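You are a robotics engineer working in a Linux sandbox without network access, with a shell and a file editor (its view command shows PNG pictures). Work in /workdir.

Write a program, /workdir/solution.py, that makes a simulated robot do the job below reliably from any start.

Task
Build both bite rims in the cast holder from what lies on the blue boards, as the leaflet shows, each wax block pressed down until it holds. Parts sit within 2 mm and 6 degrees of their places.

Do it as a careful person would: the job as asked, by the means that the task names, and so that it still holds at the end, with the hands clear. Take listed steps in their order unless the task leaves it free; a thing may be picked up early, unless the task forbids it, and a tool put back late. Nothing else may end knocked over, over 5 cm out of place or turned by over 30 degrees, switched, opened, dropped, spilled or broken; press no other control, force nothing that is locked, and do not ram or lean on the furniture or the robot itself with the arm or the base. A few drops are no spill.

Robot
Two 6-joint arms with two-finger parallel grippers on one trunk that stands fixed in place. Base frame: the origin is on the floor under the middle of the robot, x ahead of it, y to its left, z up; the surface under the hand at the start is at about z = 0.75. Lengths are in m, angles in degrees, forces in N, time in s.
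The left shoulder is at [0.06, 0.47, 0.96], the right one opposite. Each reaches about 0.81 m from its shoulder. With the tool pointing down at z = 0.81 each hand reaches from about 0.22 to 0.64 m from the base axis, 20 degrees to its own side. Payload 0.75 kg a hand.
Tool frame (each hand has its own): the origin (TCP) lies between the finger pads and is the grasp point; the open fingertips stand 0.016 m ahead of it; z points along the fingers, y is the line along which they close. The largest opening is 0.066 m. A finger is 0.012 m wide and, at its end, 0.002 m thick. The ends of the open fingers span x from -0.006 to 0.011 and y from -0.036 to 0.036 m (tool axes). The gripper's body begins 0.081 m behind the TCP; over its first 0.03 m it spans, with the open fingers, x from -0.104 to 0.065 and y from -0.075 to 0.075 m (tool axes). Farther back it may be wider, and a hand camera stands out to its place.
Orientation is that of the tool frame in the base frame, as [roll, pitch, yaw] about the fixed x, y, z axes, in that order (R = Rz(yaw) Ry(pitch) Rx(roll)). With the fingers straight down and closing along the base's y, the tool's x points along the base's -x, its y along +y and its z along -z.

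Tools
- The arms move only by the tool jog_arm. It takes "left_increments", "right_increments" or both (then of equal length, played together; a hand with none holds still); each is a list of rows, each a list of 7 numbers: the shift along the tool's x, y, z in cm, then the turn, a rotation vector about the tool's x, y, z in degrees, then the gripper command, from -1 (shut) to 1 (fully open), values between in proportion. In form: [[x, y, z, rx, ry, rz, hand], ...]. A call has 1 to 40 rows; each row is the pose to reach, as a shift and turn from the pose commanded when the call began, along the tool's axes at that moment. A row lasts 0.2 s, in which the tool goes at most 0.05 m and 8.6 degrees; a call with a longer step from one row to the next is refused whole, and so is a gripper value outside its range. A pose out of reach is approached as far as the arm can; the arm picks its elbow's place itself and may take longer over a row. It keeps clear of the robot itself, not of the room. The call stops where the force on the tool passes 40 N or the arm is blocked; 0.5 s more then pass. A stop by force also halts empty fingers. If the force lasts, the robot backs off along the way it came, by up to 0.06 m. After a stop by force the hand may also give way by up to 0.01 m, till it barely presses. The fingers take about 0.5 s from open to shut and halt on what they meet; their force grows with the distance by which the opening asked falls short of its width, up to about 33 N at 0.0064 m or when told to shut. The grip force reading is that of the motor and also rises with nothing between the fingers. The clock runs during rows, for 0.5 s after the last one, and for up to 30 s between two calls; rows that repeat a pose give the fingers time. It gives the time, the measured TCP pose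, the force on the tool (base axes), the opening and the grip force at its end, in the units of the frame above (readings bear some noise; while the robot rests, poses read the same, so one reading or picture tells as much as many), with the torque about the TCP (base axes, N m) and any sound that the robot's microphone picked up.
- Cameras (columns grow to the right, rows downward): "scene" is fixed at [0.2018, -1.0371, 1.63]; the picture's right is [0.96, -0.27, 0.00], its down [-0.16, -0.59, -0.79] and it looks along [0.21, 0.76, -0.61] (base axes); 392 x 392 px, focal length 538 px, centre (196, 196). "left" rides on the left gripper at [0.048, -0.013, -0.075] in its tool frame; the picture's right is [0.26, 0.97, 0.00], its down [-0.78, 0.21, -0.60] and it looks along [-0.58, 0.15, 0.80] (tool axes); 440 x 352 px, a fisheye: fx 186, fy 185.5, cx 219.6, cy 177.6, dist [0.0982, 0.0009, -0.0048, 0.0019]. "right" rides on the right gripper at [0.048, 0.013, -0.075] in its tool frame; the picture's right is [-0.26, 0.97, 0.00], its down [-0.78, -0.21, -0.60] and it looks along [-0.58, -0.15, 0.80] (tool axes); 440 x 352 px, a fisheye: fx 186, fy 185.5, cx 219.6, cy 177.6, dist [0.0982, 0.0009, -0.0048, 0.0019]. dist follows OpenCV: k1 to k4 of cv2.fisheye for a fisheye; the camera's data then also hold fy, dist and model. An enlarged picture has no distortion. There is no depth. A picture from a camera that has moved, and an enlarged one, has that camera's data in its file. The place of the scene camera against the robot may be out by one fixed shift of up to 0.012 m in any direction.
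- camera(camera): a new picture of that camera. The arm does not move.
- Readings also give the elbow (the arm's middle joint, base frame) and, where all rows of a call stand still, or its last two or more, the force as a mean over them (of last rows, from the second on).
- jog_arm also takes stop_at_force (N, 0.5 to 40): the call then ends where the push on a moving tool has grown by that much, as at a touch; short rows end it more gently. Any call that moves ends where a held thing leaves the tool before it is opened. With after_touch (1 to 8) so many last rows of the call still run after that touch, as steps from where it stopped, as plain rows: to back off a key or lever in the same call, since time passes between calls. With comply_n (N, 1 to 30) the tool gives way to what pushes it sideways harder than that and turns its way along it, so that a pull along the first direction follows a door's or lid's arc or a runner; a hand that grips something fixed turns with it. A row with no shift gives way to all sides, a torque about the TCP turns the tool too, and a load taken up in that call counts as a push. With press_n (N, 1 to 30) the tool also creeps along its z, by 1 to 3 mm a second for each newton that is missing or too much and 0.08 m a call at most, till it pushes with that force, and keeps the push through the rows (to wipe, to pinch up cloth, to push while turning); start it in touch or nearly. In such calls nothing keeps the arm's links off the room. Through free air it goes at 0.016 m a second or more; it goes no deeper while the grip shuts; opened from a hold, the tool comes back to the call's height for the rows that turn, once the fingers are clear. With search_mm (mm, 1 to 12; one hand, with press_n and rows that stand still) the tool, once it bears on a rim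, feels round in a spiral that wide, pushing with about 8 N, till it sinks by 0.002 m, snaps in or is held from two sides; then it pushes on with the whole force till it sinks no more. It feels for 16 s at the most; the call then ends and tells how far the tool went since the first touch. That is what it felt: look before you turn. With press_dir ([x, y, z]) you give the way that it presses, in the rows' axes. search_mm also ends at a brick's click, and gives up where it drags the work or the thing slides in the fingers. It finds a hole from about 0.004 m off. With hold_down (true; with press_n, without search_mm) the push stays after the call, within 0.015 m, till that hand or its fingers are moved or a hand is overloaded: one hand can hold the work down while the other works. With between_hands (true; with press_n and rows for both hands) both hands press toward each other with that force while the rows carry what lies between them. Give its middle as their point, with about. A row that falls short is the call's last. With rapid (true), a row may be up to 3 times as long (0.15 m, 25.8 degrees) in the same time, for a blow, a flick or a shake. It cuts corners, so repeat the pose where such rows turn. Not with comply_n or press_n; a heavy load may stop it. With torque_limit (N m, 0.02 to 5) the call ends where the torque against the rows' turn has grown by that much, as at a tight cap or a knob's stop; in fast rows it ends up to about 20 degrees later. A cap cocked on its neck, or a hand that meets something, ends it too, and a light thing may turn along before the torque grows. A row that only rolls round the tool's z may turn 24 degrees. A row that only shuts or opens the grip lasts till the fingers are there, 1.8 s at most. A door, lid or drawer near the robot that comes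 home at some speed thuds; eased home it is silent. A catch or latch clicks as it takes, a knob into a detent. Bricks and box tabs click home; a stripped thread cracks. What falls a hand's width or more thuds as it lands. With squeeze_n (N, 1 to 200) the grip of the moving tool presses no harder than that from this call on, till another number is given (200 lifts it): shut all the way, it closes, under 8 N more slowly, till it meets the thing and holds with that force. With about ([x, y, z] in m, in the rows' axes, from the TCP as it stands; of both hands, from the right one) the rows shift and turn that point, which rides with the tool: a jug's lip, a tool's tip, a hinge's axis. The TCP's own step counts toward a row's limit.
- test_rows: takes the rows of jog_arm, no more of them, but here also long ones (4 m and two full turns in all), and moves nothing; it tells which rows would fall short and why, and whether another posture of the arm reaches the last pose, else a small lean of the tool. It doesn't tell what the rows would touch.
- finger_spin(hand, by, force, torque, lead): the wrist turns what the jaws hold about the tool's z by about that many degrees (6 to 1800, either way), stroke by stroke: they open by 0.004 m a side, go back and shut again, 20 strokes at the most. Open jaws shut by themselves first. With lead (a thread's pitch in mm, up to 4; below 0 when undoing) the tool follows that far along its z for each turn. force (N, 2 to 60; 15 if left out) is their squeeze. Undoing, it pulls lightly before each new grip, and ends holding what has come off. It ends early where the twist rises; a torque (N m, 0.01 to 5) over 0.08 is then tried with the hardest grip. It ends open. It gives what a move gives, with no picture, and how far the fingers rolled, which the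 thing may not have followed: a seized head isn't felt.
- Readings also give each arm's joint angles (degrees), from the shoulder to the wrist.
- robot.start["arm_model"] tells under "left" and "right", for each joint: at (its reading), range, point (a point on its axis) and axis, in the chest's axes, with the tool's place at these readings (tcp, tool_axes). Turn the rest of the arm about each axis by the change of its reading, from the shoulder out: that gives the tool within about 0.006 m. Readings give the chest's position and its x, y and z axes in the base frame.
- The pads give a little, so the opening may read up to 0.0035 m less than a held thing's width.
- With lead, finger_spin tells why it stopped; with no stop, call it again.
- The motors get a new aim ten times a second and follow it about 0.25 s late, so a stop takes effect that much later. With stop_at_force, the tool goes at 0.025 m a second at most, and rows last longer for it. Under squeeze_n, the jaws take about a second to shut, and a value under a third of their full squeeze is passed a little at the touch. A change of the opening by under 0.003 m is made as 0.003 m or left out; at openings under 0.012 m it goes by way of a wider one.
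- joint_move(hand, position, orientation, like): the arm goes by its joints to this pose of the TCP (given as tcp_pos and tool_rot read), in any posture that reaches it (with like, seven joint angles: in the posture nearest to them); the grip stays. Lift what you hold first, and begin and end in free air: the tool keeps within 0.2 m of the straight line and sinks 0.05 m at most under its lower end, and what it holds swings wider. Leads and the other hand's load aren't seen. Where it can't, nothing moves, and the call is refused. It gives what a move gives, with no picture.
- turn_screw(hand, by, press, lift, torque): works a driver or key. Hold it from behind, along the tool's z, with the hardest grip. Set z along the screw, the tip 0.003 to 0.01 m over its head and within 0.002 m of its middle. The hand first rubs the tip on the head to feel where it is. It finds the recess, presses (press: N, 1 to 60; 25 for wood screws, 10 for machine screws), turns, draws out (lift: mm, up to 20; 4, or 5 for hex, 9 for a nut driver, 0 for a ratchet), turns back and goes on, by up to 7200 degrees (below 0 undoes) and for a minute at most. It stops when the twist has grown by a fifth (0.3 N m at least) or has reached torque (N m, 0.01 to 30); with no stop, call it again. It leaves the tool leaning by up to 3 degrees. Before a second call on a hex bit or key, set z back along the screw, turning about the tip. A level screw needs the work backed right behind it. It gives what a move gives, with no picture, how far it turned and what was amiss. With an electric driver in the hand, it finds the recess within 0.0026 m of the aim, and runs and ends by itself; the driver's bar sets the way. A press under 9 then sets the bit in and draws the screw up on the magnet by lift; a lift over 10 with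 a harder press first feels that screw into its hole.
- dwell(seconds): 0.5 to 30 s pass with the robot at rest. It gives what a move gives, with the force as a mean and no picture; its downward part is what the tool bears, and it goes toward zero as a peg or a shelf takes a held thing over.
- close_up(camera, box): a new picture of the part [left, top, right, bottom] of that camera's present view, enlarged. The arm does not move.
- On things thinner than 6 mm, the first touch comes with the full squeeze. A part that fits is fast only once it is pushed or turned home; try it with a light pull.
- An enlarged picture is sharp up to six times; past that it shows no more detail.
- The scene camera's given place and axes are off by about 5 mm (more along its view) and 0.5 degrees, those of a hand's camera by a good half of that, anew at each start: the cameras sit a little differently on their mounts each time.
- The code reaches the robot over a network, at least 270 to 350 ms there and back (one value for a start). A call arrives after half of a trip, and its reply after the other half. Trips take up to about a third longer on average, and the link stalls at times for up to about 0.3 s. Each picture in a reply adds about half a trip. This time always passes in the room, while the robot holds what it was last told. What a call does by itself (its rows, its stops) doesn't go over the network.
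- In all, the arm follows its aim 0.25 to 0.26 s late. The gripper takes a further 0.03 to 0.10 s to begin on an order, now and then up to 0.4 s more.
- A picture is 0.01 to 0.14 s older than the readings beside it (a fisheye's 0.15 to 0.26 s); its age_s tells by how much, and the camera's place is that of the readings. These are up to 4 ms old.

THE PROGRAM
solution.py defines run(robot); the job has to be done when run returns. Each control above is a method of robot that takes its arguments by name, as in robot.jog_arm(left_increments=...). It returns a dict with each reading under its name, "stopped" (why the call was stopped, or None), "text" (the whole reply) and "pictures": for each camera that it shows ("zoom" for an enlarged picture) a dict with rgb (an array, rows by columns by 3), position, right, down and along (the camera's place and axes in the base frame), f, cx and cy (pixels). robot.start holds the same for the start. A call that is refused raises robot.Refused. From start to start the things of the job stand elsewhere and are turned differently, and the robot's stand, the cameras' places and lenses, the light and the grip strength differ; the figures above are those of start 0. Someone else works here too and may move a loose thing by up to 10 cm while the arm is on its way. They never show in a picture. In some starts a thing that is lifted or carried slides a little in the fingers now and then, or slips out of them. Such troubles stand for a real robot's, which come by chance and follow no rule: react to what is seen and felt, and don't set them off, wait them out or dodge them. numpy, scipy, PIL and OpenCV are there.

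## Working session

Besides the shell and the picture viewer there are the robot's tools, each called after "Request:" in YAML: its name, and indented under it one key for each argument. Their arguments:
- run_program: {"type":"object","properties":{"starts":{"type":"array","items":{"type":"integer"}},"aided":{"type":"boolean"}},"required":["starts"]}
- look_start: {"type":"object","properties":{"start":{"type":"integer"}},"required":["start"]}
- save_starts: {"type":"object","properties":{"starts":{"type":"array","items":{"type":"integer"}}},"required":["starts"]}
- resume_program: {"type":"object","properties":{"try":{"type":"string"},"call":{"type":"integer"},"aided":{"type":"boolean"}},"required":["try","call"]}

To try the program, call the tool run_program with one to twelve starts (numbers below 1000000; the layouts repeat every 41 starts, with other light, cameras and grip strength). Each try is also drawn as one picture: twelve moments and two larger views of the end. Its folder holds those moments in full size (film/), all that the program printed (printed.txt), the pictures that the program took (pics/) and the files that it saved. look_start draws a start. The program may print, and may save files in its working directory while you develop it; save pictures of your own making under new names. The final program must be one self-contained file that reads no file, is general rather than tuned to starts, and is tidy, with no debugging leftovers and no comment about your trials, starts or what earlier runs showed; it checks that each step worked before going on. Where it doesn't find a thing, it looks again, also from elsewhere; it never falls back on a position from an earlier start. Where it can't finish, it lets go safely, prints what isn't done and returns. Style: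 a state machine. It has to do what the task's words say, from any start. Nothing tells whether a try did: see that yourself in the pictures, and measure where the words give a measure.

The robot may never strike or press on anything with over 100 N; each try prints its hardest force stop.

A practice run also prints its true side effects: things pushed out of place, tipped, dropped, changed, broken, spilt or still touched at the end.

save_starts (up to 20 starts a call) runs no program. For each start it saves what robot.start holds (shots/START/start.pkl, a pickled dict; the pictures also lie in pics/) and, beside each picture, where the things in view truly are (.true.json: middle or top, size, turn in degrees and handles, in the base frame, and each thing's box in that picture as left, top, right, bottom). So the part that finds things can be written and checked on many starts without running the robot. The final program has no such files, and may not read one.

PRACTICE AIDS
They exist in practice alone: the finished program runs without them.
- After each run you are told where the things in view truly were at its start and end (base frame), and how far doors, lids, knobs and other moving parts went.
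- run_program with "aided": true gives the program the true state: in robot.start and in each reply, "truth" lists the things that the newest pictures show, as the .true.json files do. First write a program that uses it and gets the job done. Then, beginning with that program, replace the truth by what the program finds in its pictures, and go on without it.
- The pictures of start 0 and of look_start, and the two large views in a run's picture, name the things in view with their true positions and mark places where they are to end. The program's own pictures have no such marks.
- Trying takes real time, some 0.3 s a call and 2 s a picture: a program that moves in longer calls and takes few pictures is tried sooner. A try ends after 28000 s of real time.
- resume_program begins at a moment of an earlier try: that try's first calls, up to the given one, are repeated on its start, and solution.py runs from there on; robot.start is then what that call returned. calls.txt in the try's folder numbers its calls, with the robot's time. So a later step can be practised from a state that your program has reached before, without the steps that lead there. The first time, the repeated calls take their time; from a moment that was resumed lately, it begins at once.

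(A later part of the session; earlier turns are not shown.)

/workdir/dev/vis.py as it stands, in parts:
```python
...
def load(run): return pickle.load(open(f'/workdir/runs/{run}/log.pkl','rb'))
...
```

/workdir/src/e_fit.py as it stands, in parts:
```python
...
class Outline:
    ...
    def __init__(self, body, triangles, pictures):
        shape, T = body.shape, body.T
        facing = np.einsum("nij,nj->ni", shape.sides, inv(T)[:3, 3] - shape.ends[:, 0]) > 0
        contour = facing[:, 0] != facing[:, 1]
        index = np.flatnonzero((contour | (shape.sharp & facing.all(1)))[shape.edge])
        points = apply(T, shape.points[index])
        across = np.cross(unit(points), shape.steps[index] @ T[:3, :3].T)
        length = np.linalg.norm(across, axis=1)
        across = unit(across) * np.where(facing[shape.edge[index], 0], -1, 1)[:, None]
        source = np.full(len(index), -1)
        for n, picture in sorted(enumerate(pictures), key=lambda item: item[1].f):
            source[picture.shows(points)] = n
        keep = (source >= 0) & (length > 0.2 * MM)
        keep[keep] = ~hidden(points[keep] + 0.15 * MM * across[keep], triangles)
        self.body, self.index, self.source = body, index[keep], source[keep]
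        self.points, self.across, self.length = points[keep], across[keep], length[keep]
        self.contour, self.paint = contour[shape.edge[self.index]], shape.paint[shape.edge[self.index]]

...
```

```bash
cd /workdir && cat dev/models_p.py dev/colour0.py dev/vis.py dev/fitmodel.py dev/lib0.py dev/exp4.py
```

```text
def mirrored(half):
    half = np.array(half, float)
    return np.r_[half, half[::-1] * [-1, 1]]
def level(outline, z):
    return np.c_[outline, np.full(len(outline), z)]
def inset(outline, by):
    run = unit(np.roll(outline, -1, 0) - outline)
    out = np.c_[run[:, 1], -run[:, 0]] * np.sign(cv2.contourArea(outline.astype(np.float32), True))
    before = np.roll(out, 1, 0)
    return outline - by * (out + before) / (1 + (out * before).sum(1, keepdims=True))
def arch(profile, angles, p, rear=(False, False)):
    a = np.radians(angles)
    line = np.c_[p['a'] * np.cos(a), -p['b'] * np.sin(a)]
    out = unit(np.c_[p['b'] * np.cos(a), -p['a'] * np.sin(a)])
    if rear[0]: line, out = np.r_[[[line[0,0], p['rear']]], line], np.r_[out[:1], out]
    if rear[1]: line, out = np.r_[line, [[line[-1,0], p['rear']]]], np.r_[out, out[-1:]]
    return [[(*(c + o * r), z) for r, z in profile] for c, o in zip(line, out)]
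HALF=np.linspace(0,180,19)
def base_outline(p): return mirrored([(p['x1'],p['y1']),(p['x2'],p['y2']),(p['x3'],p['y3']),(p['x4'],p['y4']),(p['x5'],p['y5']),(p['x6'],p['y6'])])
def m_holder(p):
    s=Shape();r=p['r'];a=np.radians(np.linspace(0,90,5))
    o=np.concatenate([np.c_[sx*(88-r+r*np.cos(b)),sy*(p['w']-r+r*np.sin(b))] for sx,sy,b in((1,1,a),(-1,1,a[::-1]),(-1,-1,a),(1,-1,a[::-1]))])
    s.loft([level(o,0),level(o,p['h'])],'metal')
    o=base_outline(p)
    for x,c in((-p['px'],'mint'),(p['px'],'yellow')):
        q=o+[x,0]
        s.loft([level(q,p['h']),level(q,p['top']),level(inset(q,p['wt']),p['top']),level(inset(q,p['wb']),p['h'])],'black',ring=True,crease=200)
        s.disc(x,p['dy'],p['h'],p['dr'],c).disc(x+p['sx'],p['sy'],p['h'],p['sr'],c)
    return s.done()
P_holder=dict(r=7,w=43,h=12,top=16,px=45,wt=1.8,wb=3,dy=0,dr=9,sx=-16,sy=-37.7,sr=4,x1=26.8,y1=33.2,x2=33.2,y2=27,x3=33.2,y3=0,x4=28.7,y4=-16,x5=19,y5=-27.5,x6=7,y6=-32)
def m_cast(p,c='mint'):
    s=Shape();o=base_outline(p)
    s.loft([level(inset(o,p['cb']),0),level(o,p['cbz']),level(o,p['h']-p['cz']),level(inset(o,p['c']),p['h'])],c,crease=40)
    h=[(p['r0'],p['h']-.3),(p['r1'],p['z1']),(p['r2'],p['z2'])]
    s.loft(arch(h+[(0,p['top'])]+[(-r,z) for r,z in h[::-1]],HALF,p,(True,True)),c,smooth=True)
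    if c=='yellow':
        t=[(p['t0'],p['z2']),(p['t1'],p['tz1']),(p['t2'],p['tz2']),(p['t3'],p['tz1']),(p['t4'],p['z2'])]
        s.loft(arch(t,np.linspace(90-p['ta'],90+p['ta'],7),p),None)
    return s.done()
P_mint=dict(a=20,b=21,rear=26,h=14,c=1,cz=1,cb=.5,cbz=.8,r0=6.5,r1=4,z1=20.5,r2=2.5,z2=22.5,top=23,x1=25,y1=28.5,x2=29,y2=24.5,x3=29,y3=0,x4=25,y4=-14,x5=16.5,y5=-24,x6=6,y6=-28.5)
P_yellow=dict(P_mint,t0=3,t1=3.5,tz1=28,t2=0.5,tz2=32,t3=-2.5,t4=-3,ta=45)
def channel(p): return [(p['o0'],0),(p['o1'],p['h']),(-p['i1'],p['h']),(-p['i0'],0),(-p['i0']+p['w'],0),(-p['i1']+p['w']*.8,p['h']-p['w']),(p['o1']-p['w']*.8,p['h']-p['w']),(p['o0']-p['w'],0)]
def m_upper(p):
    s=Shape().loft(arch(channel(p),HALF,p,(True,True)),'magenta',smooth=True)
    o=np.array(arch([(-p['i0']+1,0)],HALF[::3],p,(True,True)))[:,0,:2];o[[0,-1],1]=p['pr']
    return s.loft([level(o,p['p0']),level(o,p['p1'])],'magenta').done()
P_upper=dict(a=20,b=21,rear=26,o0=8,o1=5.7,i0=8,i1=5.7,h=10,w=1.7,p0=0,p1=1.6,pr=26)
def m_lower(p):
    s=Shape()
    s.loft(arch(channel(p),np.linspace(0,p['end'],5),p,(True,False)),'brown',smooth=True)
    s.loft(arch(channel(p),np.linspace(180-p['end'],180,5),p,(False,True)),'brown',smooth=True)
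    s.loft(arch([(-p['b0'],0),(-p['b1'],p['bh']),(-p['b2'],p['bh']),(-p['b3'],0)],np.linspace(p['be'],180-p['be'],9),p),'brown',smooth=True)
    return s.done()
P_lower=dict(a=20,b=21,rear=26,o0=8,o1=5.7,i0=8,i1=5.7,h=10,w=1.7,end=42,be=42,b0=8.5,b1=6.5,b2=8.5,b3=10.5,bh=6)
def m_curved(p):
    w,c,h,d=p['w'],p['c'],p['h'],p['d']
    return Shape().loft(arch([(w-d,0),(w,d),(w,h-c),(w-c,h),(-w+c,h),(-w,h-c),(-w,d),(-w+d,0)],np.linspace(p['e'],180-p['e'],19),p),'red',smooth=True).done()
P_curved=dict(a=20,b=21,w=4.75,c=.7,d=.5,h=12,e=0)
def m_bar(p,c='red'):
    o=mirrored([(p['w'],p['l']),(p['w'],-p['l'])])
    return Shape().loft([level(o,0),level(o,p['h']-p['cz']),level(inset(o,p['c']),p['h'])],c,crease=40).done()
P_bar=dict(w=4.75,l=12,h=12,c=.8,cz=.8)
def ramp(x,a,b): return np.clip((x-a)/(b-a),0,1)
def likeness(c,paint):
    hsv=cv2.cvtColor(np.ascontiguousarray(c,np.float32).reshape(-1,1,3)/255,cv2.COLOR_RGB2HSV).reshape(c.shape);h,s,v=np.moveaxis(hsv,-1,0)
    if paint=='black': return ramp(v,.42,.25)*ramp(s,.5,.3)
    if paint=='metal': return ramp(s,.2,.1)*ramp(v,.2,.4)
    h0,dh,s0={'red':(355,20,.35),'pink':(345,20,.15),'magenta':(322,18,.2),'brown':(20,9,.35),'yellow':(48,15,.2),'mint':(162,20,.17)}[paint]
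    return ramp(abs((h-h0+180)%360-180),dh+8,dh)*ramp(s,s0*.6,s0)
import sys,pickle,time; sys.path.insert(0,'/workdir/dev')
from PIL import Image
from tile import tile
for f in ('src/0_head','src/a_geometry','src/b_mesh','dev/models_p','src/d_picture','dev/colour0','src/e_fit'): exec(compile(open(f'/workdir/{f}.py').read(),f,'exec'))
np.set_printoptions(precision=2,suppress=True,linewidth=200)
def draw(pic,bodies,S=1,crop=None,text=None):
    im=cv2.resize(np.clip(255*(pic.rgb/255)**.8,0,255).astype('u1'),None,fx=S,fy=S,interpolation=cv2.INTER_CUBIC)
    tri=np.concatenate([apply(b.T,b.shape.triangles) for b in bodies]);U=[]
    for b in bodies:
        o=Outline(b,tri,[pic])
        if len(o.index)<4: continue
        o.scan([pic],1*MM);sure=o.misses(.3*MM)[1];uv=(pic.project(o.points)+.5)*S-.5
        if not b.fixed: U.append(uv)
        for p,s in zip(uv,sure): cv2.circle(im,tuple((p*16).astype(int)),int(10*S**.7),(0,255,0) if s>.5 else (255,255,0) if b.fixed else (255,0,255),-1,cv2.LINE_AA,4)
    if crop and U:
        U=np.concatenate(U);c=(U.min(0)+U.max(0))/2;h=max(np.ptp(U,axis=0).max()*.6,30);im=cv2.getRectSubPix(im,(int(2*h),int(2*h)),tuple(map(float,c)))
    return im
def show(ims,n=4,sz=440,labels=None,out='/workdir/view/a.png'): Image.fromarray(tile(ims,n,sz,labels)).save(out)
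def load(run): return pickle.load(open(f'/workdir/runs/{run}/log.pkl','rb'))
def true_pose(t,shape): 
    T=pose(t['centre'],rot(2,t['yaw']));return T@pose(-shape.middle)
from vis import *
import json
def centre_on(pic,body,paint):
    m=likeness(pic.rgb,paint)>.5;n,lab,st,cen=cv2.connectedComponentsWithStats(cv2.morphologyEx(m.astype('u1'),cv2.MORPH_OPEN,np.ones((3,3))))
    ref=np.zeros(m.shape,'u1')
    for t in pic.project(apply(body.T,body.shape.triangles)): cv2.fillConvexPoly(ref,t.astype('i4'),1)
    r=cv2.filter2D(m.astype('f4')*2-1,-1,np.ones((3,3))/9);ys,xs=np.nonzero(ref);k=ref[ys.min():ys.max()+1,xs.min():xs.max()+1].astype('f4')
    c=cv2.matchTemplate(np.pad(r,60,constant_values=-.3),k,cv2.TM_CCORR);y,x=np.unravel_index(c.argmax(),c.shape);d=np.array([x-60-xs.min(),y-60-ys.min()])/pic.f
    body.T=untwist([0,0,0,-d[1],d[0],0])@body.T
def bundle(views,make,P,frozen,iters=6,prior=1.0):
    P=dict(P);P0=dict(P);keys=[k for k in P if k not in frozen]
    for it in range(iters):
        sh=make(P);D=[]
        for k in keys:
            s2=make({**P,k:P[k]+1e-3});D.append((s2.ends-sh.ends)/1e-3)
        D=np.array(D);H=np.eye(len(keys))/prior**2;g=np.array([P0[k]-P[k] for k in keys])/prior**2;res=[]
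        w=[1,.8,.5,.4,.3,.3,.3,.3,.3,.3][it]
        for pics,b,T0 in views:
            b.shape=sh;os_=fit(pics,[b],[Link(None,b,T0,spread(12,6))],(max(w,.6),w));o=os_[0]
            J,miss,wt=o.equations(w*MM);e=sh.edge[o.index];s=sh.share[o.index][None,:,None]
            Jp=((D[:,e,0]*(1-s)+D[:,e,1]*s)*J[None,:,:3]).sum(2).T
            A=J.T*wt@J+np.diag(spread(12,6)**-2);B=J.T*wt@Jp
            H+=Jp.T*wt@Jp-B.T@np.linalg.solve(A,B);g+=Jp.T@(wt*miss)-B.T@np.linalg.solve(A,J.T@(wt*miss));res.append(np.sqrt(wt@miss**2/wt.sum())/MM)
        d=np.linalg.solve(H,g)
        for k,x in zip(keys,d): P[k]+=x
    sd=np.sqrt(np.diag(np.linalg.inv(H)))
    print('rms',np.mean(res).round(3),'score',np.array([b.score for _,b,_ in views]));print(', '.join(f'{k}={P[k]:.2f}({s:.2f})' for k,s in zip(keys,sd)))
    return P
def gather(run,tag,name,make,P,paint,skip=(),yaw=0):
    V=[];sh=make(P)
    L=[l for l in load(run) if l['kind']=='pic' and l['tag']==tag and l['box'] is not None]
    for i,l in enumerate(L):
        if i in skip: continue
        pic=Picture(l['pic']);ts=[t for t in l['truth'] if name in t['name']]
        t=min(ts,key=lambda t:np.linalg.norm(pic.project(apply(inv(pic.T),t['centre']))-220));t=dict(t,yaw=t['yaw']+yaw)
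        b=Body(sh,inv(pic.T)@true_pose(t,sh));T0=b.T.copy()
        if paint: centre_on(pic,b,paint)
        fit([pic],[b],[Link(None,b,b.T,spread(6,4))],(4,3,2,1.5,1));V.append(([pic],b,T0))
    return V
if __name__=='__main__':
    ims=[];out={}
    for key,run,tag,name,make,P,paint,frozen in [
      ('mint','008_start12','mint','mint upper',m_cast,P_mint,'mint',('a','rear')),
      ('upper','008_start12','upper base','upper base',m_upper,P_upper,'magenta',('a','rear','o0')),
      ('yellow','008_start14','yellow lower','yellow lower',lambda p:m_cast(p,'yellow'),P_yellow,'yellow',('a','rear','t0','t1','t2','t3','t4','tz1','tz2','ta')),
      ('lower','008_start14','lower base','lower base',m_lower,P_lower,'brown',('a','rear','o0')),
      ('curved','008_start15','curved','curved',m_curved,P_curved,'red',('a','e')),
      ('red','008_start15','red','straight red',m_bar,P_bar,'red',('l',))]:
        print('==',key);V=gather(run,tag,name,make,P,paint);out[key]=bundle(V,make,P,frozen)
        ims+=[draw(p[0],[b],2,True) for p,b,_ in V[::2][:4]]
    show(ims,6,310);json.dump(out,open('/workdir/dev/params.json','w'))
import numpy as np, pickle, time, cv2
from scipy.spatial.transform import Rotation as Ro
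def rot(ax,a):
    c,s=np.cos(np.radians(a)),np.sin(np.radians(a))
    return np.array([[[1,0,0],[0,c,-s],[0,s,c]],[[c,0,s],[0,1,0],[-s,0,c]],[[c,-s,0],[s,c,0],[0,0,1]]][ax],float)
def pose(p=(0,0,0),R=None):
    T=np.eye(4);T[:3,3]=p
    if R is not None:T[:3,:3]=R
    return T
inv=np.linalg.inv
def rpy(e): return Ro.from_euler('xyz',e,degrees=True).as_matrix()
UP=np.array([0.05955,0,0.3]);FORE=0.3;HAND=0.19974
def fk(sh,q):
    R=rot(2,q[0])@rot(1,q[1]);p=sh+R@UP
    R=R@rot(1,q[2]);p=p+R[:,2]*FORE;R=R@rot(2,q[3])@rot(1,q[4])@rot(2,q[5])
    return pose(p+R[:,2]*HAND,R)
def ik(sh,T):
    w=T[:3,3]-HAND*T[:3,2]-sh
    az=np.degrees(np.arctan2(w[1],w[0]));r=np.hypot(w[0],w[1]);d=np.linalg.norm(w);a=np.linalg.norm(UP);b=FORE;o=np.arctan2(UP[0],UP[2])
    e=np.arccos(np.clip((d*d-a*a-b*b)/(2*a*b),-1,1))
    q2=np.degrees(np.arctan2(r,w[2])-np.arctan2(b*np.sin(e),a+b*np.cos(e))-o);q3=np.degrees(e+o)
    M=(rot(2,az)@rot(1,q2+q3)).T@T[:3,:3]
    return np.array([az,q2,q3,*np.degrees([np.arctan2(M[1,2],M[0,2]),np.arccos(M[2,2]),np.arctan2(M[2,1],-M[2,0])])])
def tool(tip,yaw,pitch=0,roll=0):
    R=rot(2,yaw)@rot(0,180)@rot(1,pitch)@rot(0,roll)
    return pose(np.array(tip)-0.016*R[:,2],R)
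LOG=[]
class Arm:
    def __init__(s,robot,side):
        s.robot=robot;s.side=side
        s.sh=np.array(robot.start['arm_model'][side]['point'][1])+robot.start['chest position']
        s.read(robot.start);s.grip=1.0;s.db=np.array([.22,.72,.45,.25,.3,.15])
    def read(s,r):
        s.T=pose(r[s.side+'_tcp_pos'],rpy(r[s.side+'_tool_rot']));s.q=ik(s.sh,s.T);s.r=r
    def sync(s,T):
        r=s.robot.joint_move(hand=s.side,position=list(T[:3,3]),orientation=list(Ro.from_matrix(T[:3,:3]).as_euler('xyz',degrees=True)))
        s.cmd=T;s.qc=ik(s.sh,T);s.read(r)
    def sag(s,q):
        return np.array([0,-.95*(fk(s.sh,q)[:2,3]-s.sh[:2])@[np.cos(np.radians(q[0])),np.sin(np.radians(q[0]))]/.43,-.4,0,0,0])
    def play(s,qs,grip=None,tag='',**kw):
        gs=[s.grip]*len(qs) if grip is None else (list(grip) if np.ndim(grip) else [grip]*len(qs))
        for i in range(0,len(qs),40):
            rows=[];I=inv(s.cmd)
            for q,g in zip(qs[i:i+40],gs[i:i+40]):
                T=fk(s.sh,q);D=I@T
                rows.append([float(v) for v in (*(100*D[:3,3]),*Ro.from_matrix(D[:3,:3]).as_rotvec(degrees=True),g)])
            t=time.time();q0=s.q;r=s.robot.jog_arm(**{s.side+'_increments':rows},**kw)
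            s.cmd=T;s.qc=q;s.grip=g;s.read(r)
            LOG.append(dict(kind='jog',tag=tag,side=s.side,q0=q0,qs=np.array(qs[i:i+40]),q=s.q,T=s.T,r={k:v for k,v in r.items() if k!='pictures'},real=time.time()-t))
            if r['stopped']: print('stopped',tag,r['stopped'])
        return r
    def go(s,T,center=True,tag='',hold=2,speed=1,grip=None):
        q1=ik(s.sh,T) if np.ndim(T)==2 else T;q0=s.q;n=1
        while True:
            qs=[q0+(q1-q0)*k/n for k in range(n+1)];Ts=[fk(s.sh,q) for q in qs]
            ds=[inv(a)@b for a,b in zip(Ts,Ts[1:])]
            if all(np.linalg.norm(d[:3,3])<.03*speed and Ro.from_matrix(d[:3,:3]).magnitude()<np.radians(6) for d in ds):break
            n+=1
        sg=np.sign(q1-q0)*(abs(q1-q0)>.04)
        cs=[q+s.sag(q)+sg*s.db for q in qs[1:]];cs+=[cs[-1]]*hold
        if center: cs.append(q1+s.sag(q1))
        r=s.play(cs,tag=tag,grip=grip);LOG[-1]['goal']=q1
        return r
    def pic(s,box=None,tag='',cam=None):
        t=time.time();cam=cam or s.side
        r=s.robot.camera(camera=cam) if box is None else s.robot.close_up(camera=cam,box=[int(b) for b in box])
        p=r['pictures'][cam if box is None else 'zoom']
        LOG.append(dict(kind='pic',tag=tag,side=s.side,cam=cam,box=box,pic=p,q=s.q,T=s.T,width=s.r[s.side+'_grip_width'],truth=r.get('truth'),real=time.time()-t))
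        return p
def fish_project(p,X):
    d=(np.atleast_2d(X)-p['position'])@np.array([p['right'],p['down'],p['along']]).T
    r=np.hypot(d[:,0],d[:,1]);t=np.arctan2(r,d[:,2]);k=p['dist']
    td=t*(1+k[0]*t**2+k[1]*t**4+k[2]*t**6+k[3]*t**8)
    return np.c_[p['cx']+p['f']*td*d[:,0]/r,p['cy']+p['fy']*td*d[:,1]/r]
def start(robot):
    A={k:Arm(robot,k) for k in ('left','right')}
    for k,y in (('left',.36),('right',-.36)):
        A[k].sync(pose([.33,y,1.0],rpy([180,0,180])))
    return A
def things(robot,name): 
    tr=robot.start['truth']; tr=tr['things'] if isinstance(tr,dict) else tr
    return [t for t in tr if name in t['name']]
def save(): pickle.dump(LOG,open('log.pkl','wb'))
def qfit(sh,side,r):
    from scipy.optimize import least_squares
    T=pose(r[side+'_tcp_pos'],rpy(r[side+'_tool_rot']));qj=np.delete(r[side+'_joint angles'],2)*([-1,1,1,-1,1,-1] if side=='left' else 1)
    def f(q):
        U=fk(sh,q)
        return np.r_[(U[:3,3]-T[:3,3])/7e-5,Ro.from_matrix(U[:3,:3].T@T[:3,:3]).as_rotvec(degrees=True)/.06,(q-qj)/.03,(sh+rot(2,q[0])@rot(1,q[1])@UP-r[side+'_elbow'])/1e-4]
    return least_squares(f,qj).x
def camT(side):
    s=-1 if side=='left' else 1
    al=np.array([-.58,-s*.15,.8]);al/=np.linalg.norm(al);ri=np.array([-s*.26,.97,0]);ri-=al*(ri@al);ri/=np.linalg.norm(ri)
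    return pose([.048,s*.013,-.075],np.c_[ri,np.cross(al,ri),al])
HULL=np.array([[0,.036,.016],[0,-.036,.016]]+[[x,y,z] for x,y in((.065,.075),(.065,-.075),(-.104,.04),(-.104,-.04)) for z in(-.081,-.12)])
def look(a,X,az,el,dist,zmin=.80):
    d=-np.array([np.cos(np.radians(az))*np.cos(np.radians(el)),np.sin(np.radians(az))*np.cos(np.radians(el)),np.sin(np.radians(el))])
    u=np.cross(d,[0.3,1,0.01]);u/=np.linalg.norm(u);best=None
    for r in range(0,360,10):
        C=pose(X-d*dist,np.c_[u,np.cross(d,u),d]@rot(2,r)@rot(0,-8));T=C@inv(camT(a.side));q=ik(a.sh,T)
        H=HULL@T[:3,:3].T+T[:3,3]
        if q[2]<40 or q[2]>140 or abs(q[5])>165 or not 10<q[4]<120 or abs(q[3])>100 or H[:,2].min()<zmin or H[:,0].max()>.66 or T[2,2]>-.5: continue
        c=np.abs(q-a.q).max()-1500*min(H[:,2].min(),.83)
        if best is None or c<best[0]: best=(c,T)
def travel(a,T):
    up=a.T.copy();up[2,3]+=.06;V=T.copy();V[2,3]+=.06
    a.go(up,center=False,hold=0);a.go(V,center=False,hold=0);a.go(T)
def run(robot):
  try:
    A=start(robot);k=int(robot.start['left_tcp_pos'][0]*1e4)
    jobs={3196:[('left','mint'),('left','upper base')],3780:[('right','yellow lower'),('right','lower base')],3597:[('left','curved'),('left','red'),('left','holder')]}[k]
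    for side,name in jobs:
        a=A[side];t=things(robot,name)[0];X=np.array(t['centre'])
        views=[(0,90)]+[(t['yaw']+z,e) for z,e in ((0,50),(45,45),(90,40),(135,45),(180,50),(225,45),(270,40),(315,45),(90,22),(270,22),(0,25))]
        if name in('red','holder'): views=views[:1]+views[2:9:2]
        for az,el in views:
            T=None
            for dist in (.135,.15,.18,.22):
                T=look(a,X,az,el,dist)
                if T is not None:break
            if T is None: continue
            travel(a,T);p=a.pic(tag=name+' fish');uv=fish_project(p,X)[0];h=186*(max(t['size'])*.6/dist+.09)
            a.pic([uv[0]-h,uv[1]-h,uv[0]+h,uv[1]+h],tag=name)
            if name=='holder' and el==90:
                for dx,dy in((-.044,0),(.044,0)):
                    uv=fish_project(p,X+rot(2,t['yaw'])@[dx,dy,0])[0];a.pic([uv[0]-65,uv[1]-65,uv[0]+65,uv[1]+65],tag=name)
    if k==3597:
        a=A['left'];travel(a,pose([.52,.12,.93],rpy([180,0,180])));p=a.pic(tag='leaf')
        for x in (110,165,220):
            for y in (190,245,290): a.pic([x,y,x+60,y+60],tag='leaf')
  finally: save()
```

View /workdir/view/leaflet.png

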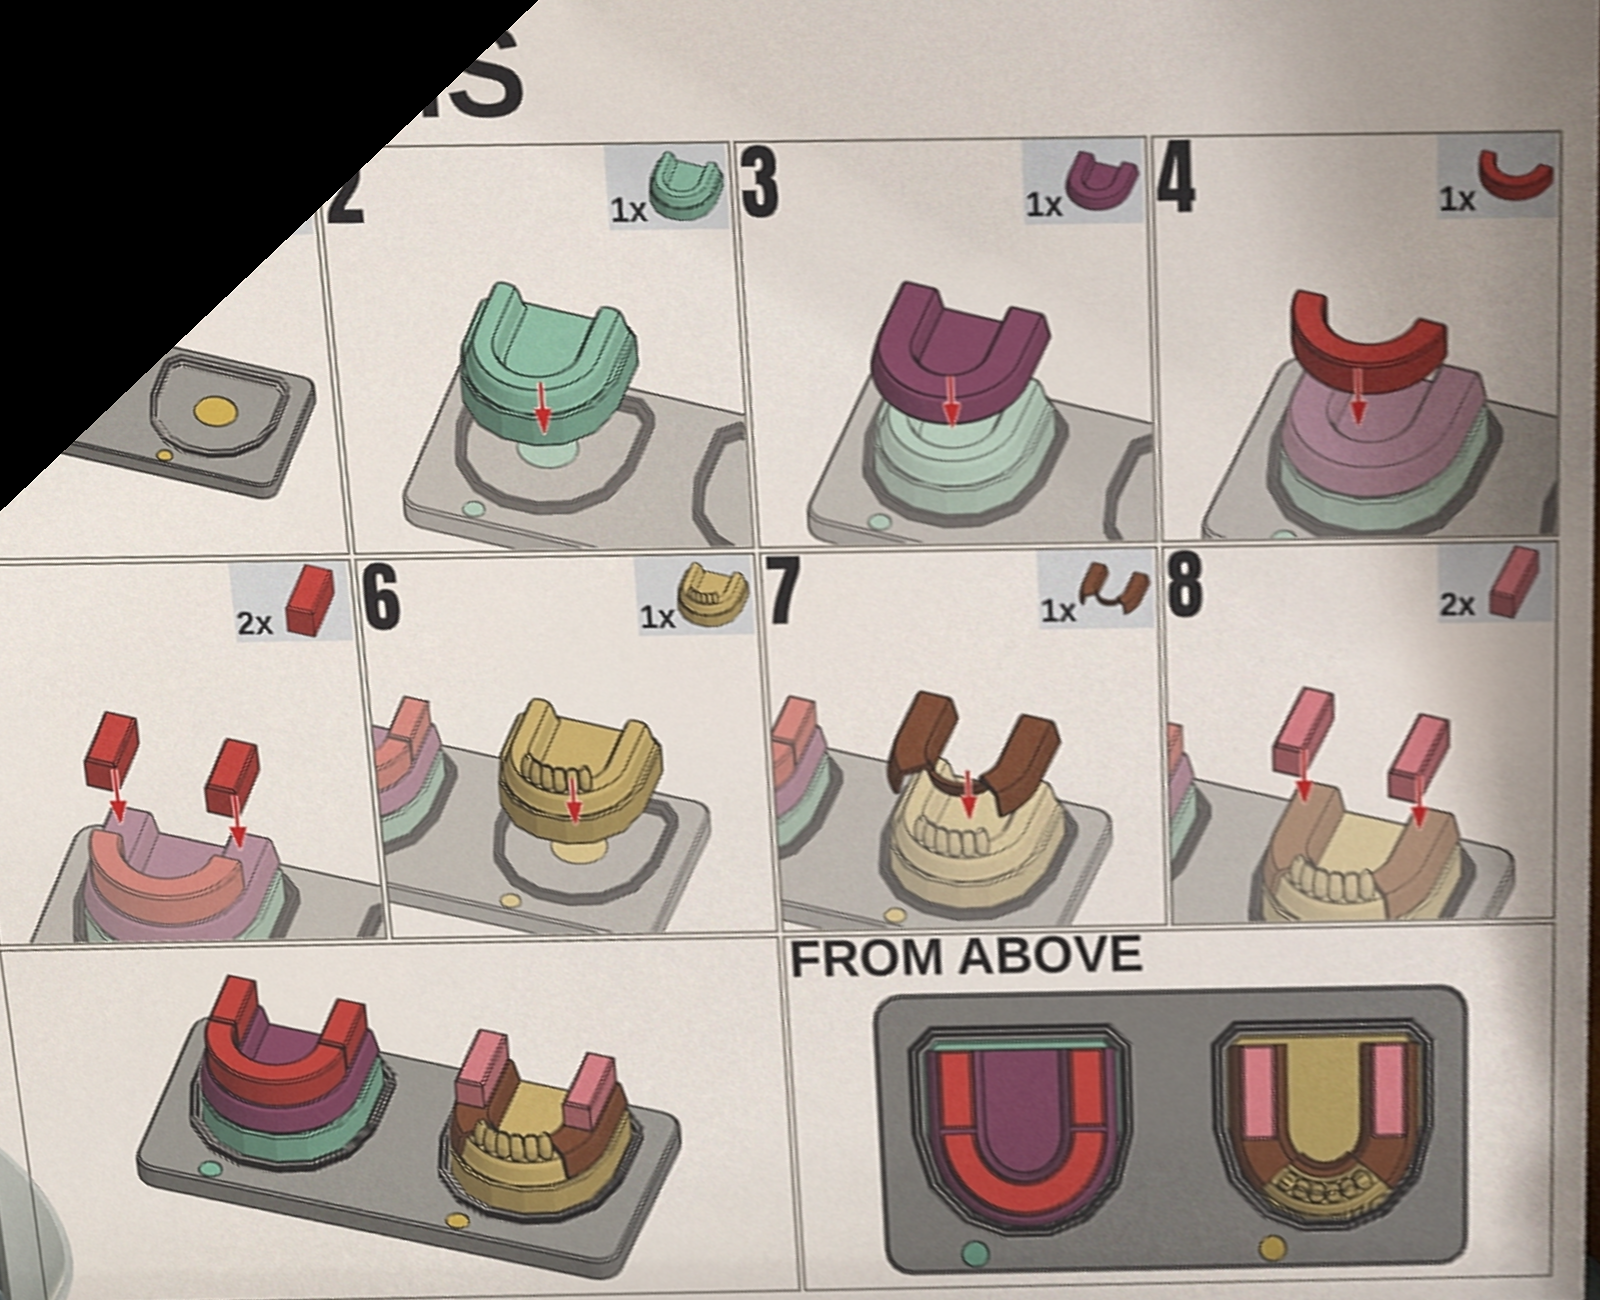

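View /workdir/view/p15.png

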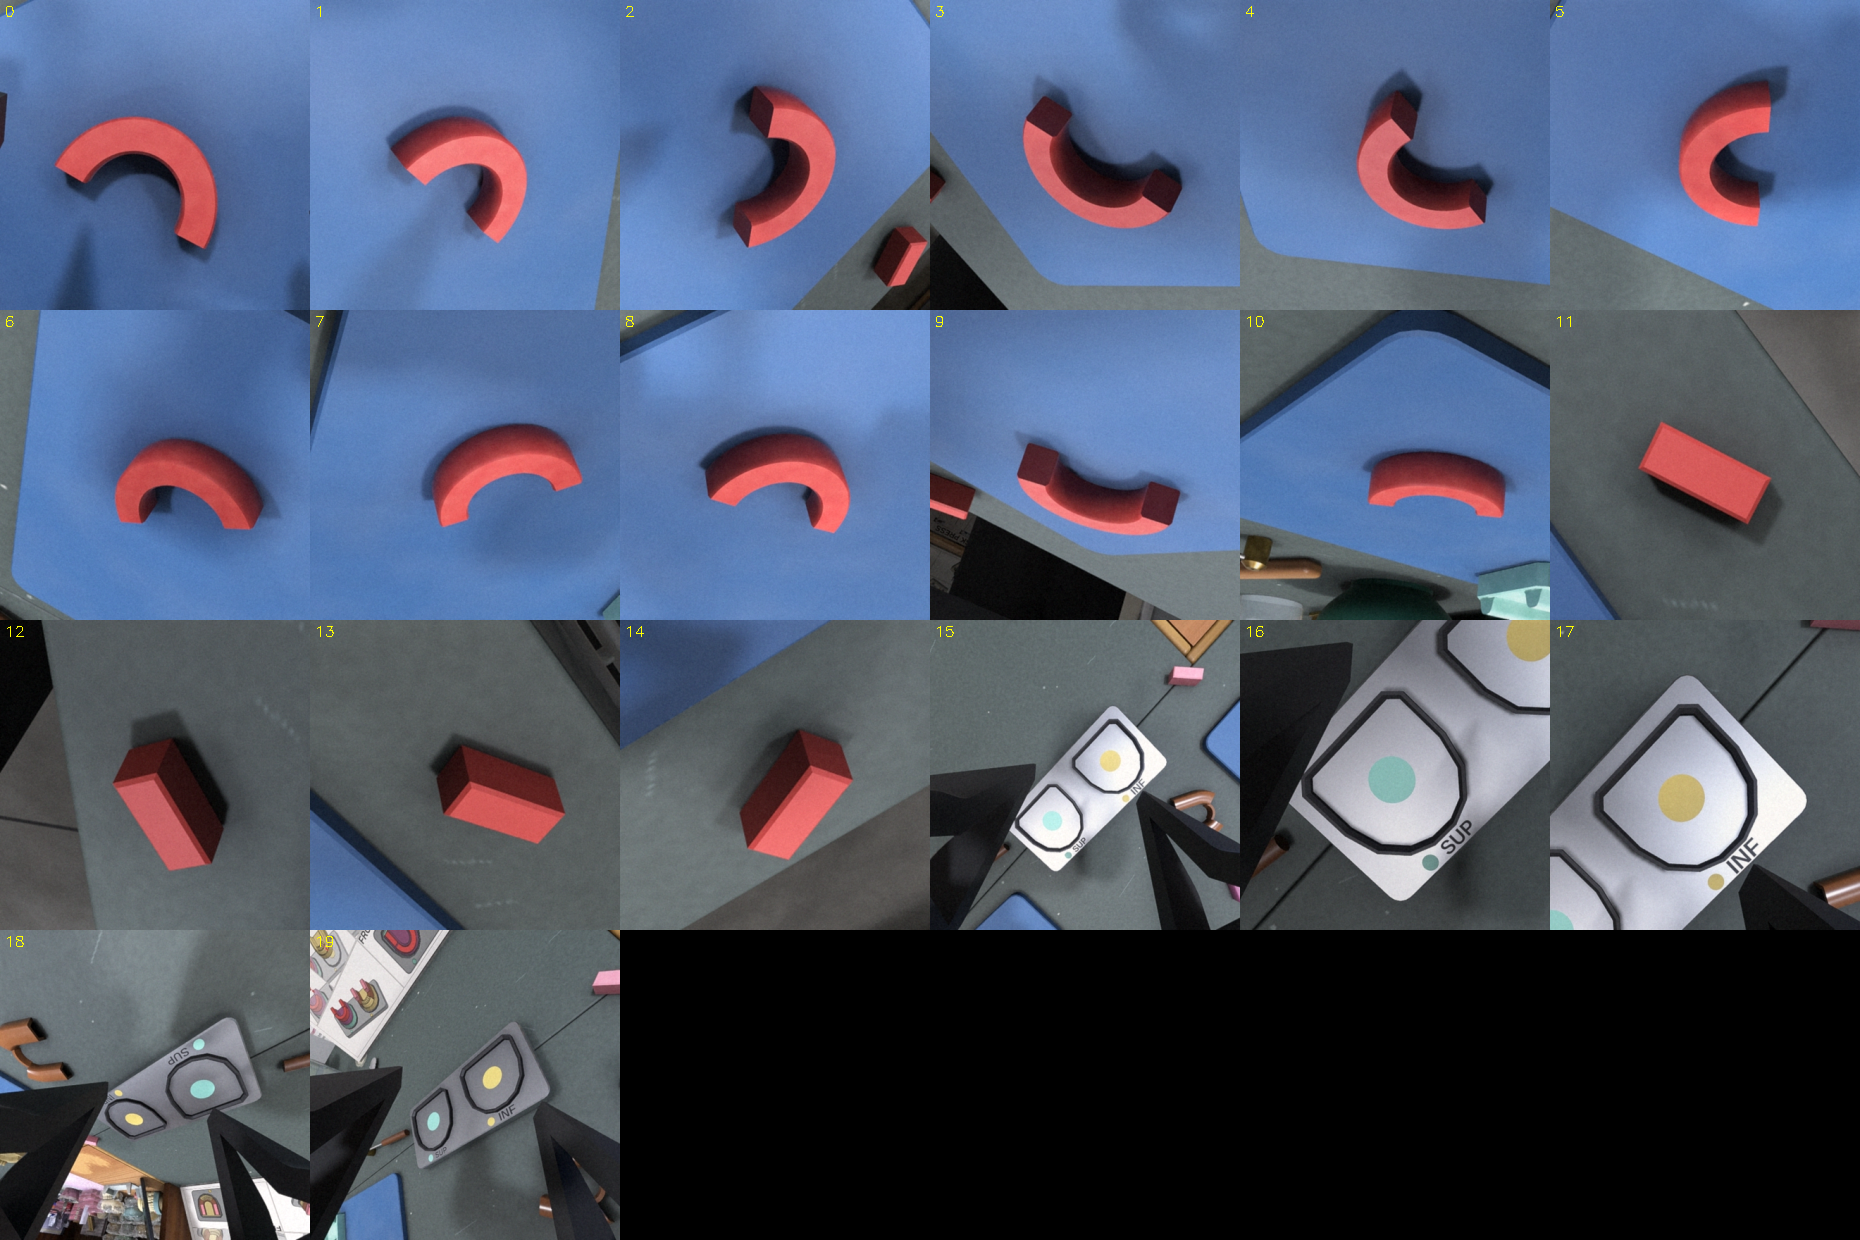

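View /workdir/start0/pics/000_scene.png

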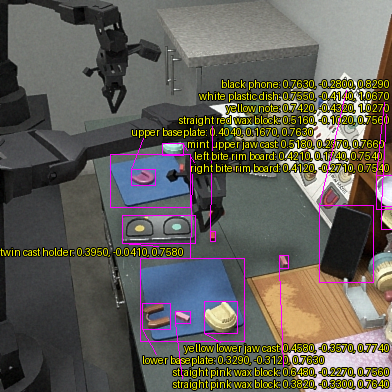

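```bash
cd /workdir && sed -i 's/np.where(facing\[shape.edge\[index\], 0\], -1, 1)/np.where(facing[shape.edge[index], 0], 1, -1)/' src/e_fit.py && cd dev && time python fitmodel.py
```

```text
== mint
rms 0.157 score [0.61 0.6  0.6  0.62 0.58 0.59 0.55 0.54 0.58]
b=20.49(0.13), h=12.72(0.36), c=1.00(1.00), cz=-0.01(0.08), cb=0.77(0.70), cbz=0.42(0.36), r0=8.56(0.07), r1=3.40(0.24), z1=21.76(0.46), r2=2.62(0.23), z2=22.50(0.39), top=22.87(0.42), x1=25.10(0.14), y1=28.90(0.07), x2=29.12(0.10), y2=24.78(0.15), x3=29.14(0.10), y3=0.48(0.42), x4=25.14(0.16), y4=-14.50(0.27), x5=16.22(0.25), y5=-24.52(0.22), x6=5.97(0.33), y6=-28.58(0.17)
== upper
rms 0.122 score [0.77 0.53 0.52 0.78 0.51 0.51 0.54 0.48 0.51 0.72 0.59]
b=20.56(0.18), o1=5.93(0.08), i0=8.93(0.14), i1=6.57(0.09), h=8.90(0.13), w=2.25(0.08), p0=0.94(0.18), p1=1.20(0.15), pr=25.94(0.07)
== yellow
rms 0.142 score [0.62 0.57 0.62 0.62 0.59 0.64 0.63 0.62 0.66 0.58]
b=21.07(0.12), h=12.69(0.27), c=-0.10(0.04), cz=0.21(0.08), cb=0.13(0.35), cbz=0.16(0.28), r0=7.93(0.05), r1=4.01(0.19), z1=20.98(0.37), r2=2.63(0.26), z2=22.36(0.33), top=22.52(0.34), x1=25.19(0.14), y1=28.92(0.07), x2=29.23(0.08), y2=24.83(0.13), x3=29.13(0.08), y3=0.60(0.30), x4=25.13(0.11), y4=-14.30(0.19), x5=16.01(0.18), y5=-24.41(0.17), x6=6.17(0.23), y6=-28.37(0.13)
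== lower
rms 0.152 score [0.69 0.51 0.5  0.6  0.55 0.67 0.35]
b=21.00(0.18), o1=5.40(0.11), i0=7.50(0.07), i1=6.82(0.09), h=9.08(0.11), w=2.17(0.09), end=43.80(0.25), be=43.06(0.56), b0=9.14(0.73), b1=5.40(0.15), b2=8.46(0.27), b3=10.47(0.13), bh=5.50(0.18)
== curved
rms 0.08 score [0.86 0.64 0.74 0.78 0.78 0.73 0.77 0.7  0.72 0.73 0.71]
b=21.26(0.11), w=5.03(0.04), c=0.61(0.12), d=0.36(0.15), h=12.26(0.12)
== red
rms 0.043 score [0.8  0.77 0.77 0.78]
w=5.07(0.05), h=11.66(0.29), c=0.88(0.08), cz=0.79(0.16)
real	0m6.801s
user	0m6.654s
sys	0m0.173s
```

View /workdir/view/a.png

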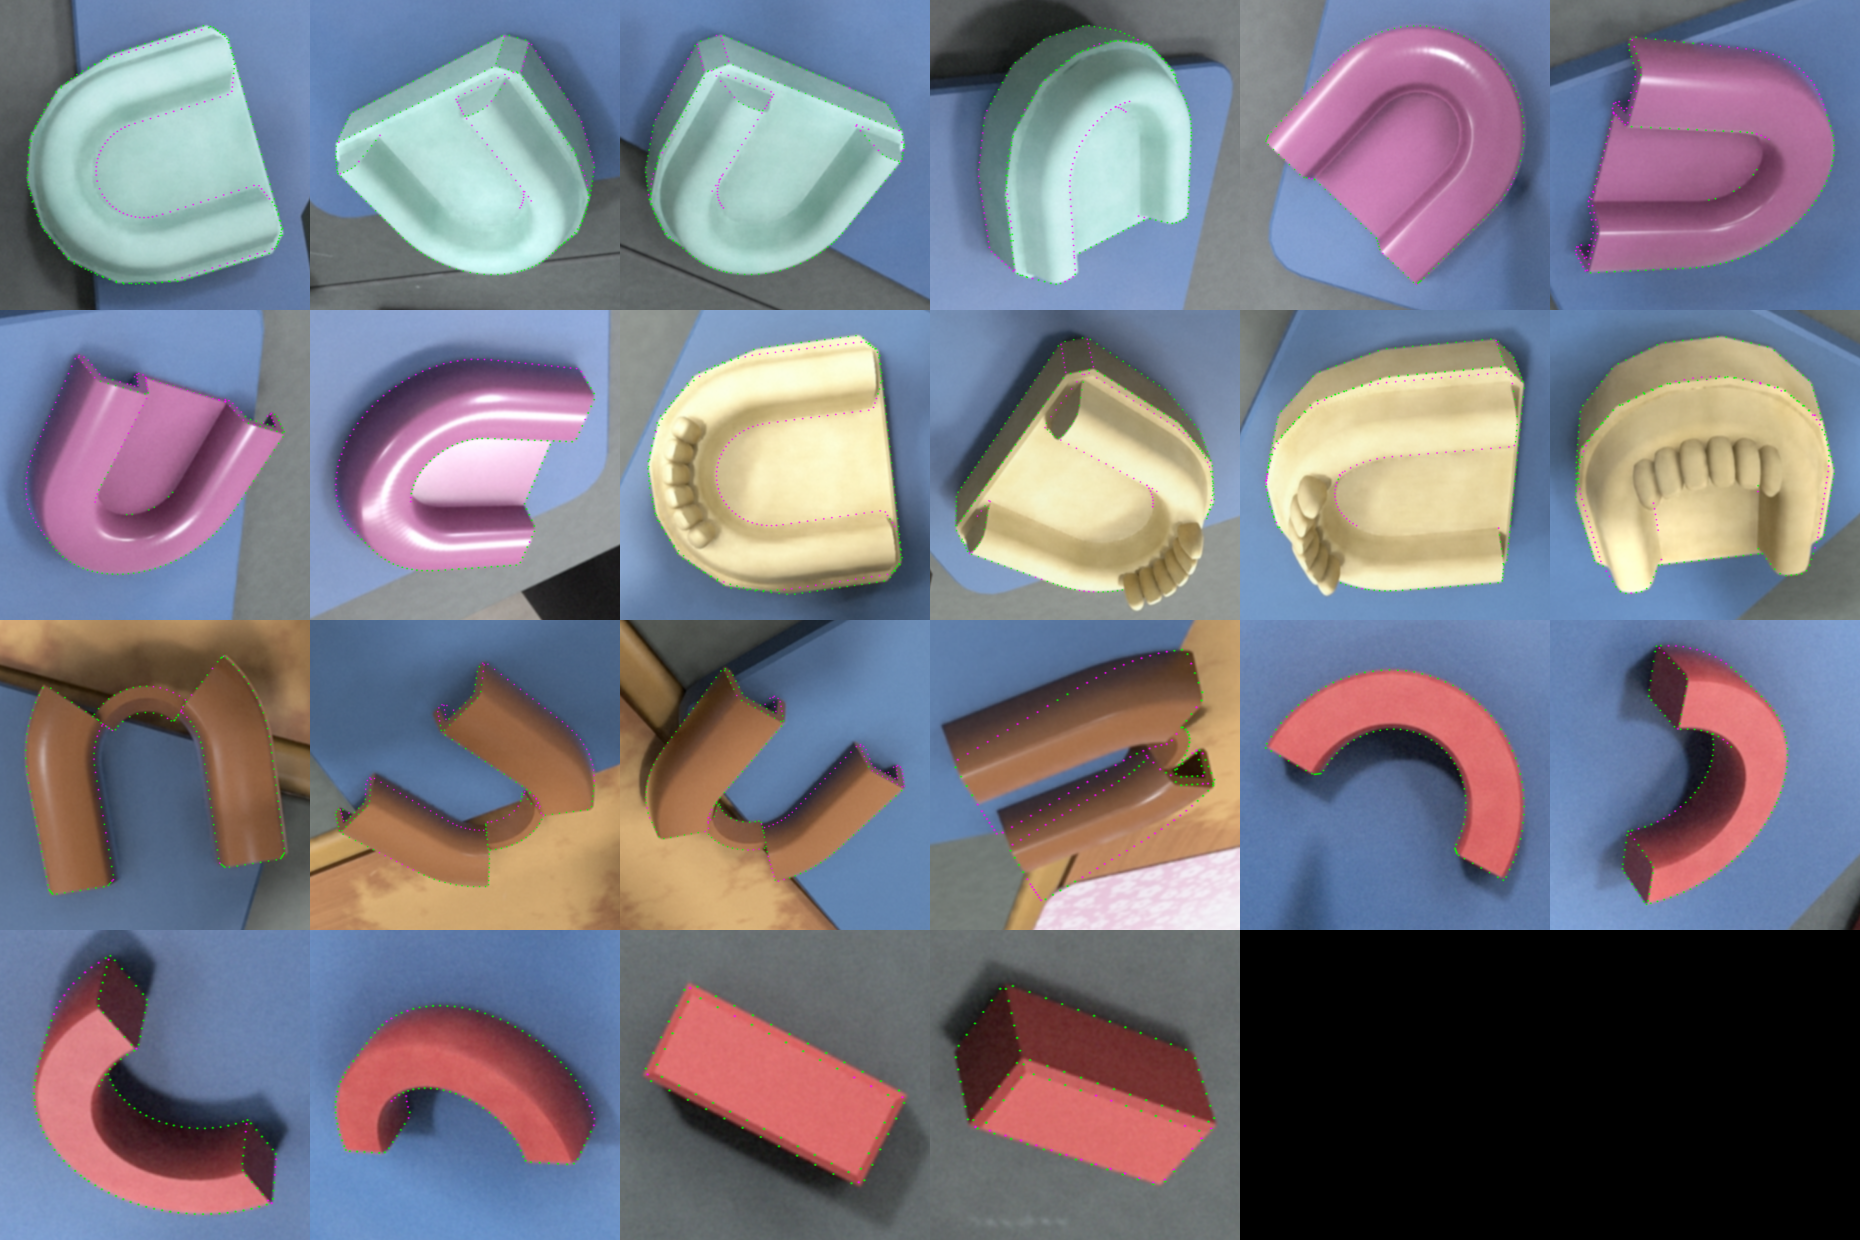

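```bash
cd /workdir && cat dev/truth.py dev/tile.py dev/plot.py; python - <<'E'
import sys; sys.path.insert(0,'dev')
import json,glob,collections
S=collections.defaultdict(collections.Counter)
for f in glob.glob('shots/*/pics/*.true.json')+glob.glob('shots/*/*.true.json'):
    d=json.load(open(f)); d=d['things'] if isinstance(d,dict) else d
    for t in d:
        if any(k in t['name'] for k in('wax','basep','jaw cast','holder','board','tray')): S[t['name']][tuple(t['size'])]+=1
for k,v in S.items(): print(k,v.most_common(4))
print(f);print(json.dumps(d[:3],indent=0)[:1500])
E
cat runs/005_start2/calls.txt | head -5; ls runs/005_start2
```

```text
import json
def truth(s):
    seen={}
    for c in ['scene','left','right']:
        d=json.load(open(f'/workdir/shots/{s}/pics/000_{c}.true.json'))
        for t in d['things']:
            seen[(t['name'],tuple(t['centre']))]=t
    return list(seen.values())
import sys,numpy as np,cv2
from PIL import Image
def tile(ims,n=3,sz=None,labels=None):
    if sz is None: sz=max(max(i.shape[:2]) for i in ims)
    out=[]
    for k,i in enumerate(ims):
        s=sz/max(i.shape[:2]); i=cv2.resize(i,None,fx=s,fy=s,interpolation=cv2.INTER_CUBIC if s>=1 else cv2.INTER_AREA)
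        if i.ndim==2: i=np.dstack([i]*3)
        c=np.zeros((sz,sz,3),np.uint8); c[:i.shape[0],:i.shape[1]]=i[:sz,:sz,:3]
        if labels: cv2.putText(c,str(labels[k]),(4,16),0,0.5,(255,255,0),1)
        out.append(c)
    while len(out)%n: out.append(out[0]*0)
    return np.vstack([np.hstack(out[i:i+n]) for i in range(0,len(out),n)])
if __name__=='__main__':
    o,n,sz=sys.argv[1],int(sys.argv[2]),int(sys.argv[3]); fs=sys.argv[4:]
    Image.fromarray(tile([np.array(Image.open(f).convert('RGB')) for f in fs],n,sz,[f.split('/')[-1] for f in fs])).save(o)
import numpy as np,cv2
from PIL import Image
COL=[(220,0,0),(0,150,0),(0,0,220),(200,120,0),(150,0,150),(0,150,150),(90,90,90)]
def plot(series,title='',W=480,H=320,lines=True):
    im=np.full((H,W,3),255,np.uint8)
    X=np.concatenate([s[0] for s in series]);Y=np.concatenate([s[1] for s in series])
    x0,x1,y0,y1=X.min(),X.max()+1e-9,Y.min(),Y.max()+1e-9
    f=lambda x,y:(int(45+(x-x0)/(x1-x0)*(W-55)),int(H-22-(y-y0)/(y1-y0)*(H-45)))
    def ticks(a,b):
        st=10**np.floor(np.log10((b-a)/3));st*=[1,2,5][int(np.searchsorted([8,16],(b-a)/st))];return np.arange(np.ceil(a/st)*st,b,st)
    for t in ticks(x0,x1): cv2.line(im,f(t,y0),f(t,y1),(225,225,225));cv2.putText(im,'%g'%round(t,4),(f(t,y0)[0]-10,H-5),0,.35,(0,0,0))
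    for t in ticks(y0,y1): cv2.line(im,f(x0,t),f(x1,t),(225,225,225));cv2.putText(im,'%g'%round(t,4),(2,f(x0,t)[1]+4),0,.35,(0,0,0))
    for k,s in enumerate(series):
        P=[f(x,y) for x,y in zip(*s[:2])]
        if lines: cv2.polylines(im,[np.array(P)],False,COL[k%7],1,cv2.LINE_AA)
        for p in P: cv2.circle(im,p,2,COL[k%7],-1)
    cv2.putText(im,title,(50,14),0,.45,(0,0,0));return im
def grid(ims,n,out='/workdir/view/a.png'):
    ims=list(ims)
    while len(ims)%n: ims.append(ims[0]*0+255)
    Image.fromarray(np.vstack([np.hstack(ims[i:i+n]) for i in range(0,len(ims),n)])).save(out)
twin cast holder [((0.176, 0.086, 0.016), 60)]
mint upper jaw cast [((0.058, 0.057, 0.023), 60)]
upper baseplate [((0.056, 0.055, 0.01), 60)]
yellow lower jaw cast [((0.058, 0.057, 0.032), 60)]
lower baseplate [((0.056, 0.045, 0.01), 60)]
curved wax block [((0.049, 0.026, 0.012), 60)]
straight red wax block [((0.01, 0.024, 0.012), 120)]
straight pink wax block [((0.01, 0.029, 0.012), 120)]
left bite rim board [((0.2, 0.19, 0.008), 60)]
right bite rim board [((0.2, 0.19, 0.008), 60)]
shots/1/pics/000_left.true.json
[
{
"name": "twin cast holder",
"centre": [
0.524,
0.006,
0.758
],
"size": [
0.176,
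0.086,
0.016
],
"yaw": 148.0,
"tilt": 0,
"foot_top_z": [
0.75,
0.766
]
},
{
"name": "mint upper jaw cast",
"centre": [
0.362,
0.286,
0.769
],
"size": [
0.058,
0.057,
0.023
],
"yaw": 99.0,
"tilt": 0,
"foot_top_z": [
0.758,
0.781
],
"box": [
242,
109,
272,
137
]
},
{
"name": "upper baseplate",
"centre": [
0.362,
0.404,
0.755
],
"size": [
0.056,
0.055,
0.01
],
"yaw": 12.0,
"tilt": 0,
"foot_top_z": [
0.75,
0.76
],
"box": [
289,
123,
315,
147
]
}
]
1 1.2 s joint_move
2 3.0 s dwell
3 4.1 s jog_arm
4 5.1 s jog_arm
5 6.1 s jog_arm
calls.txt
film
film.png
log.pkl
pics
printed.txt
solution.py
```

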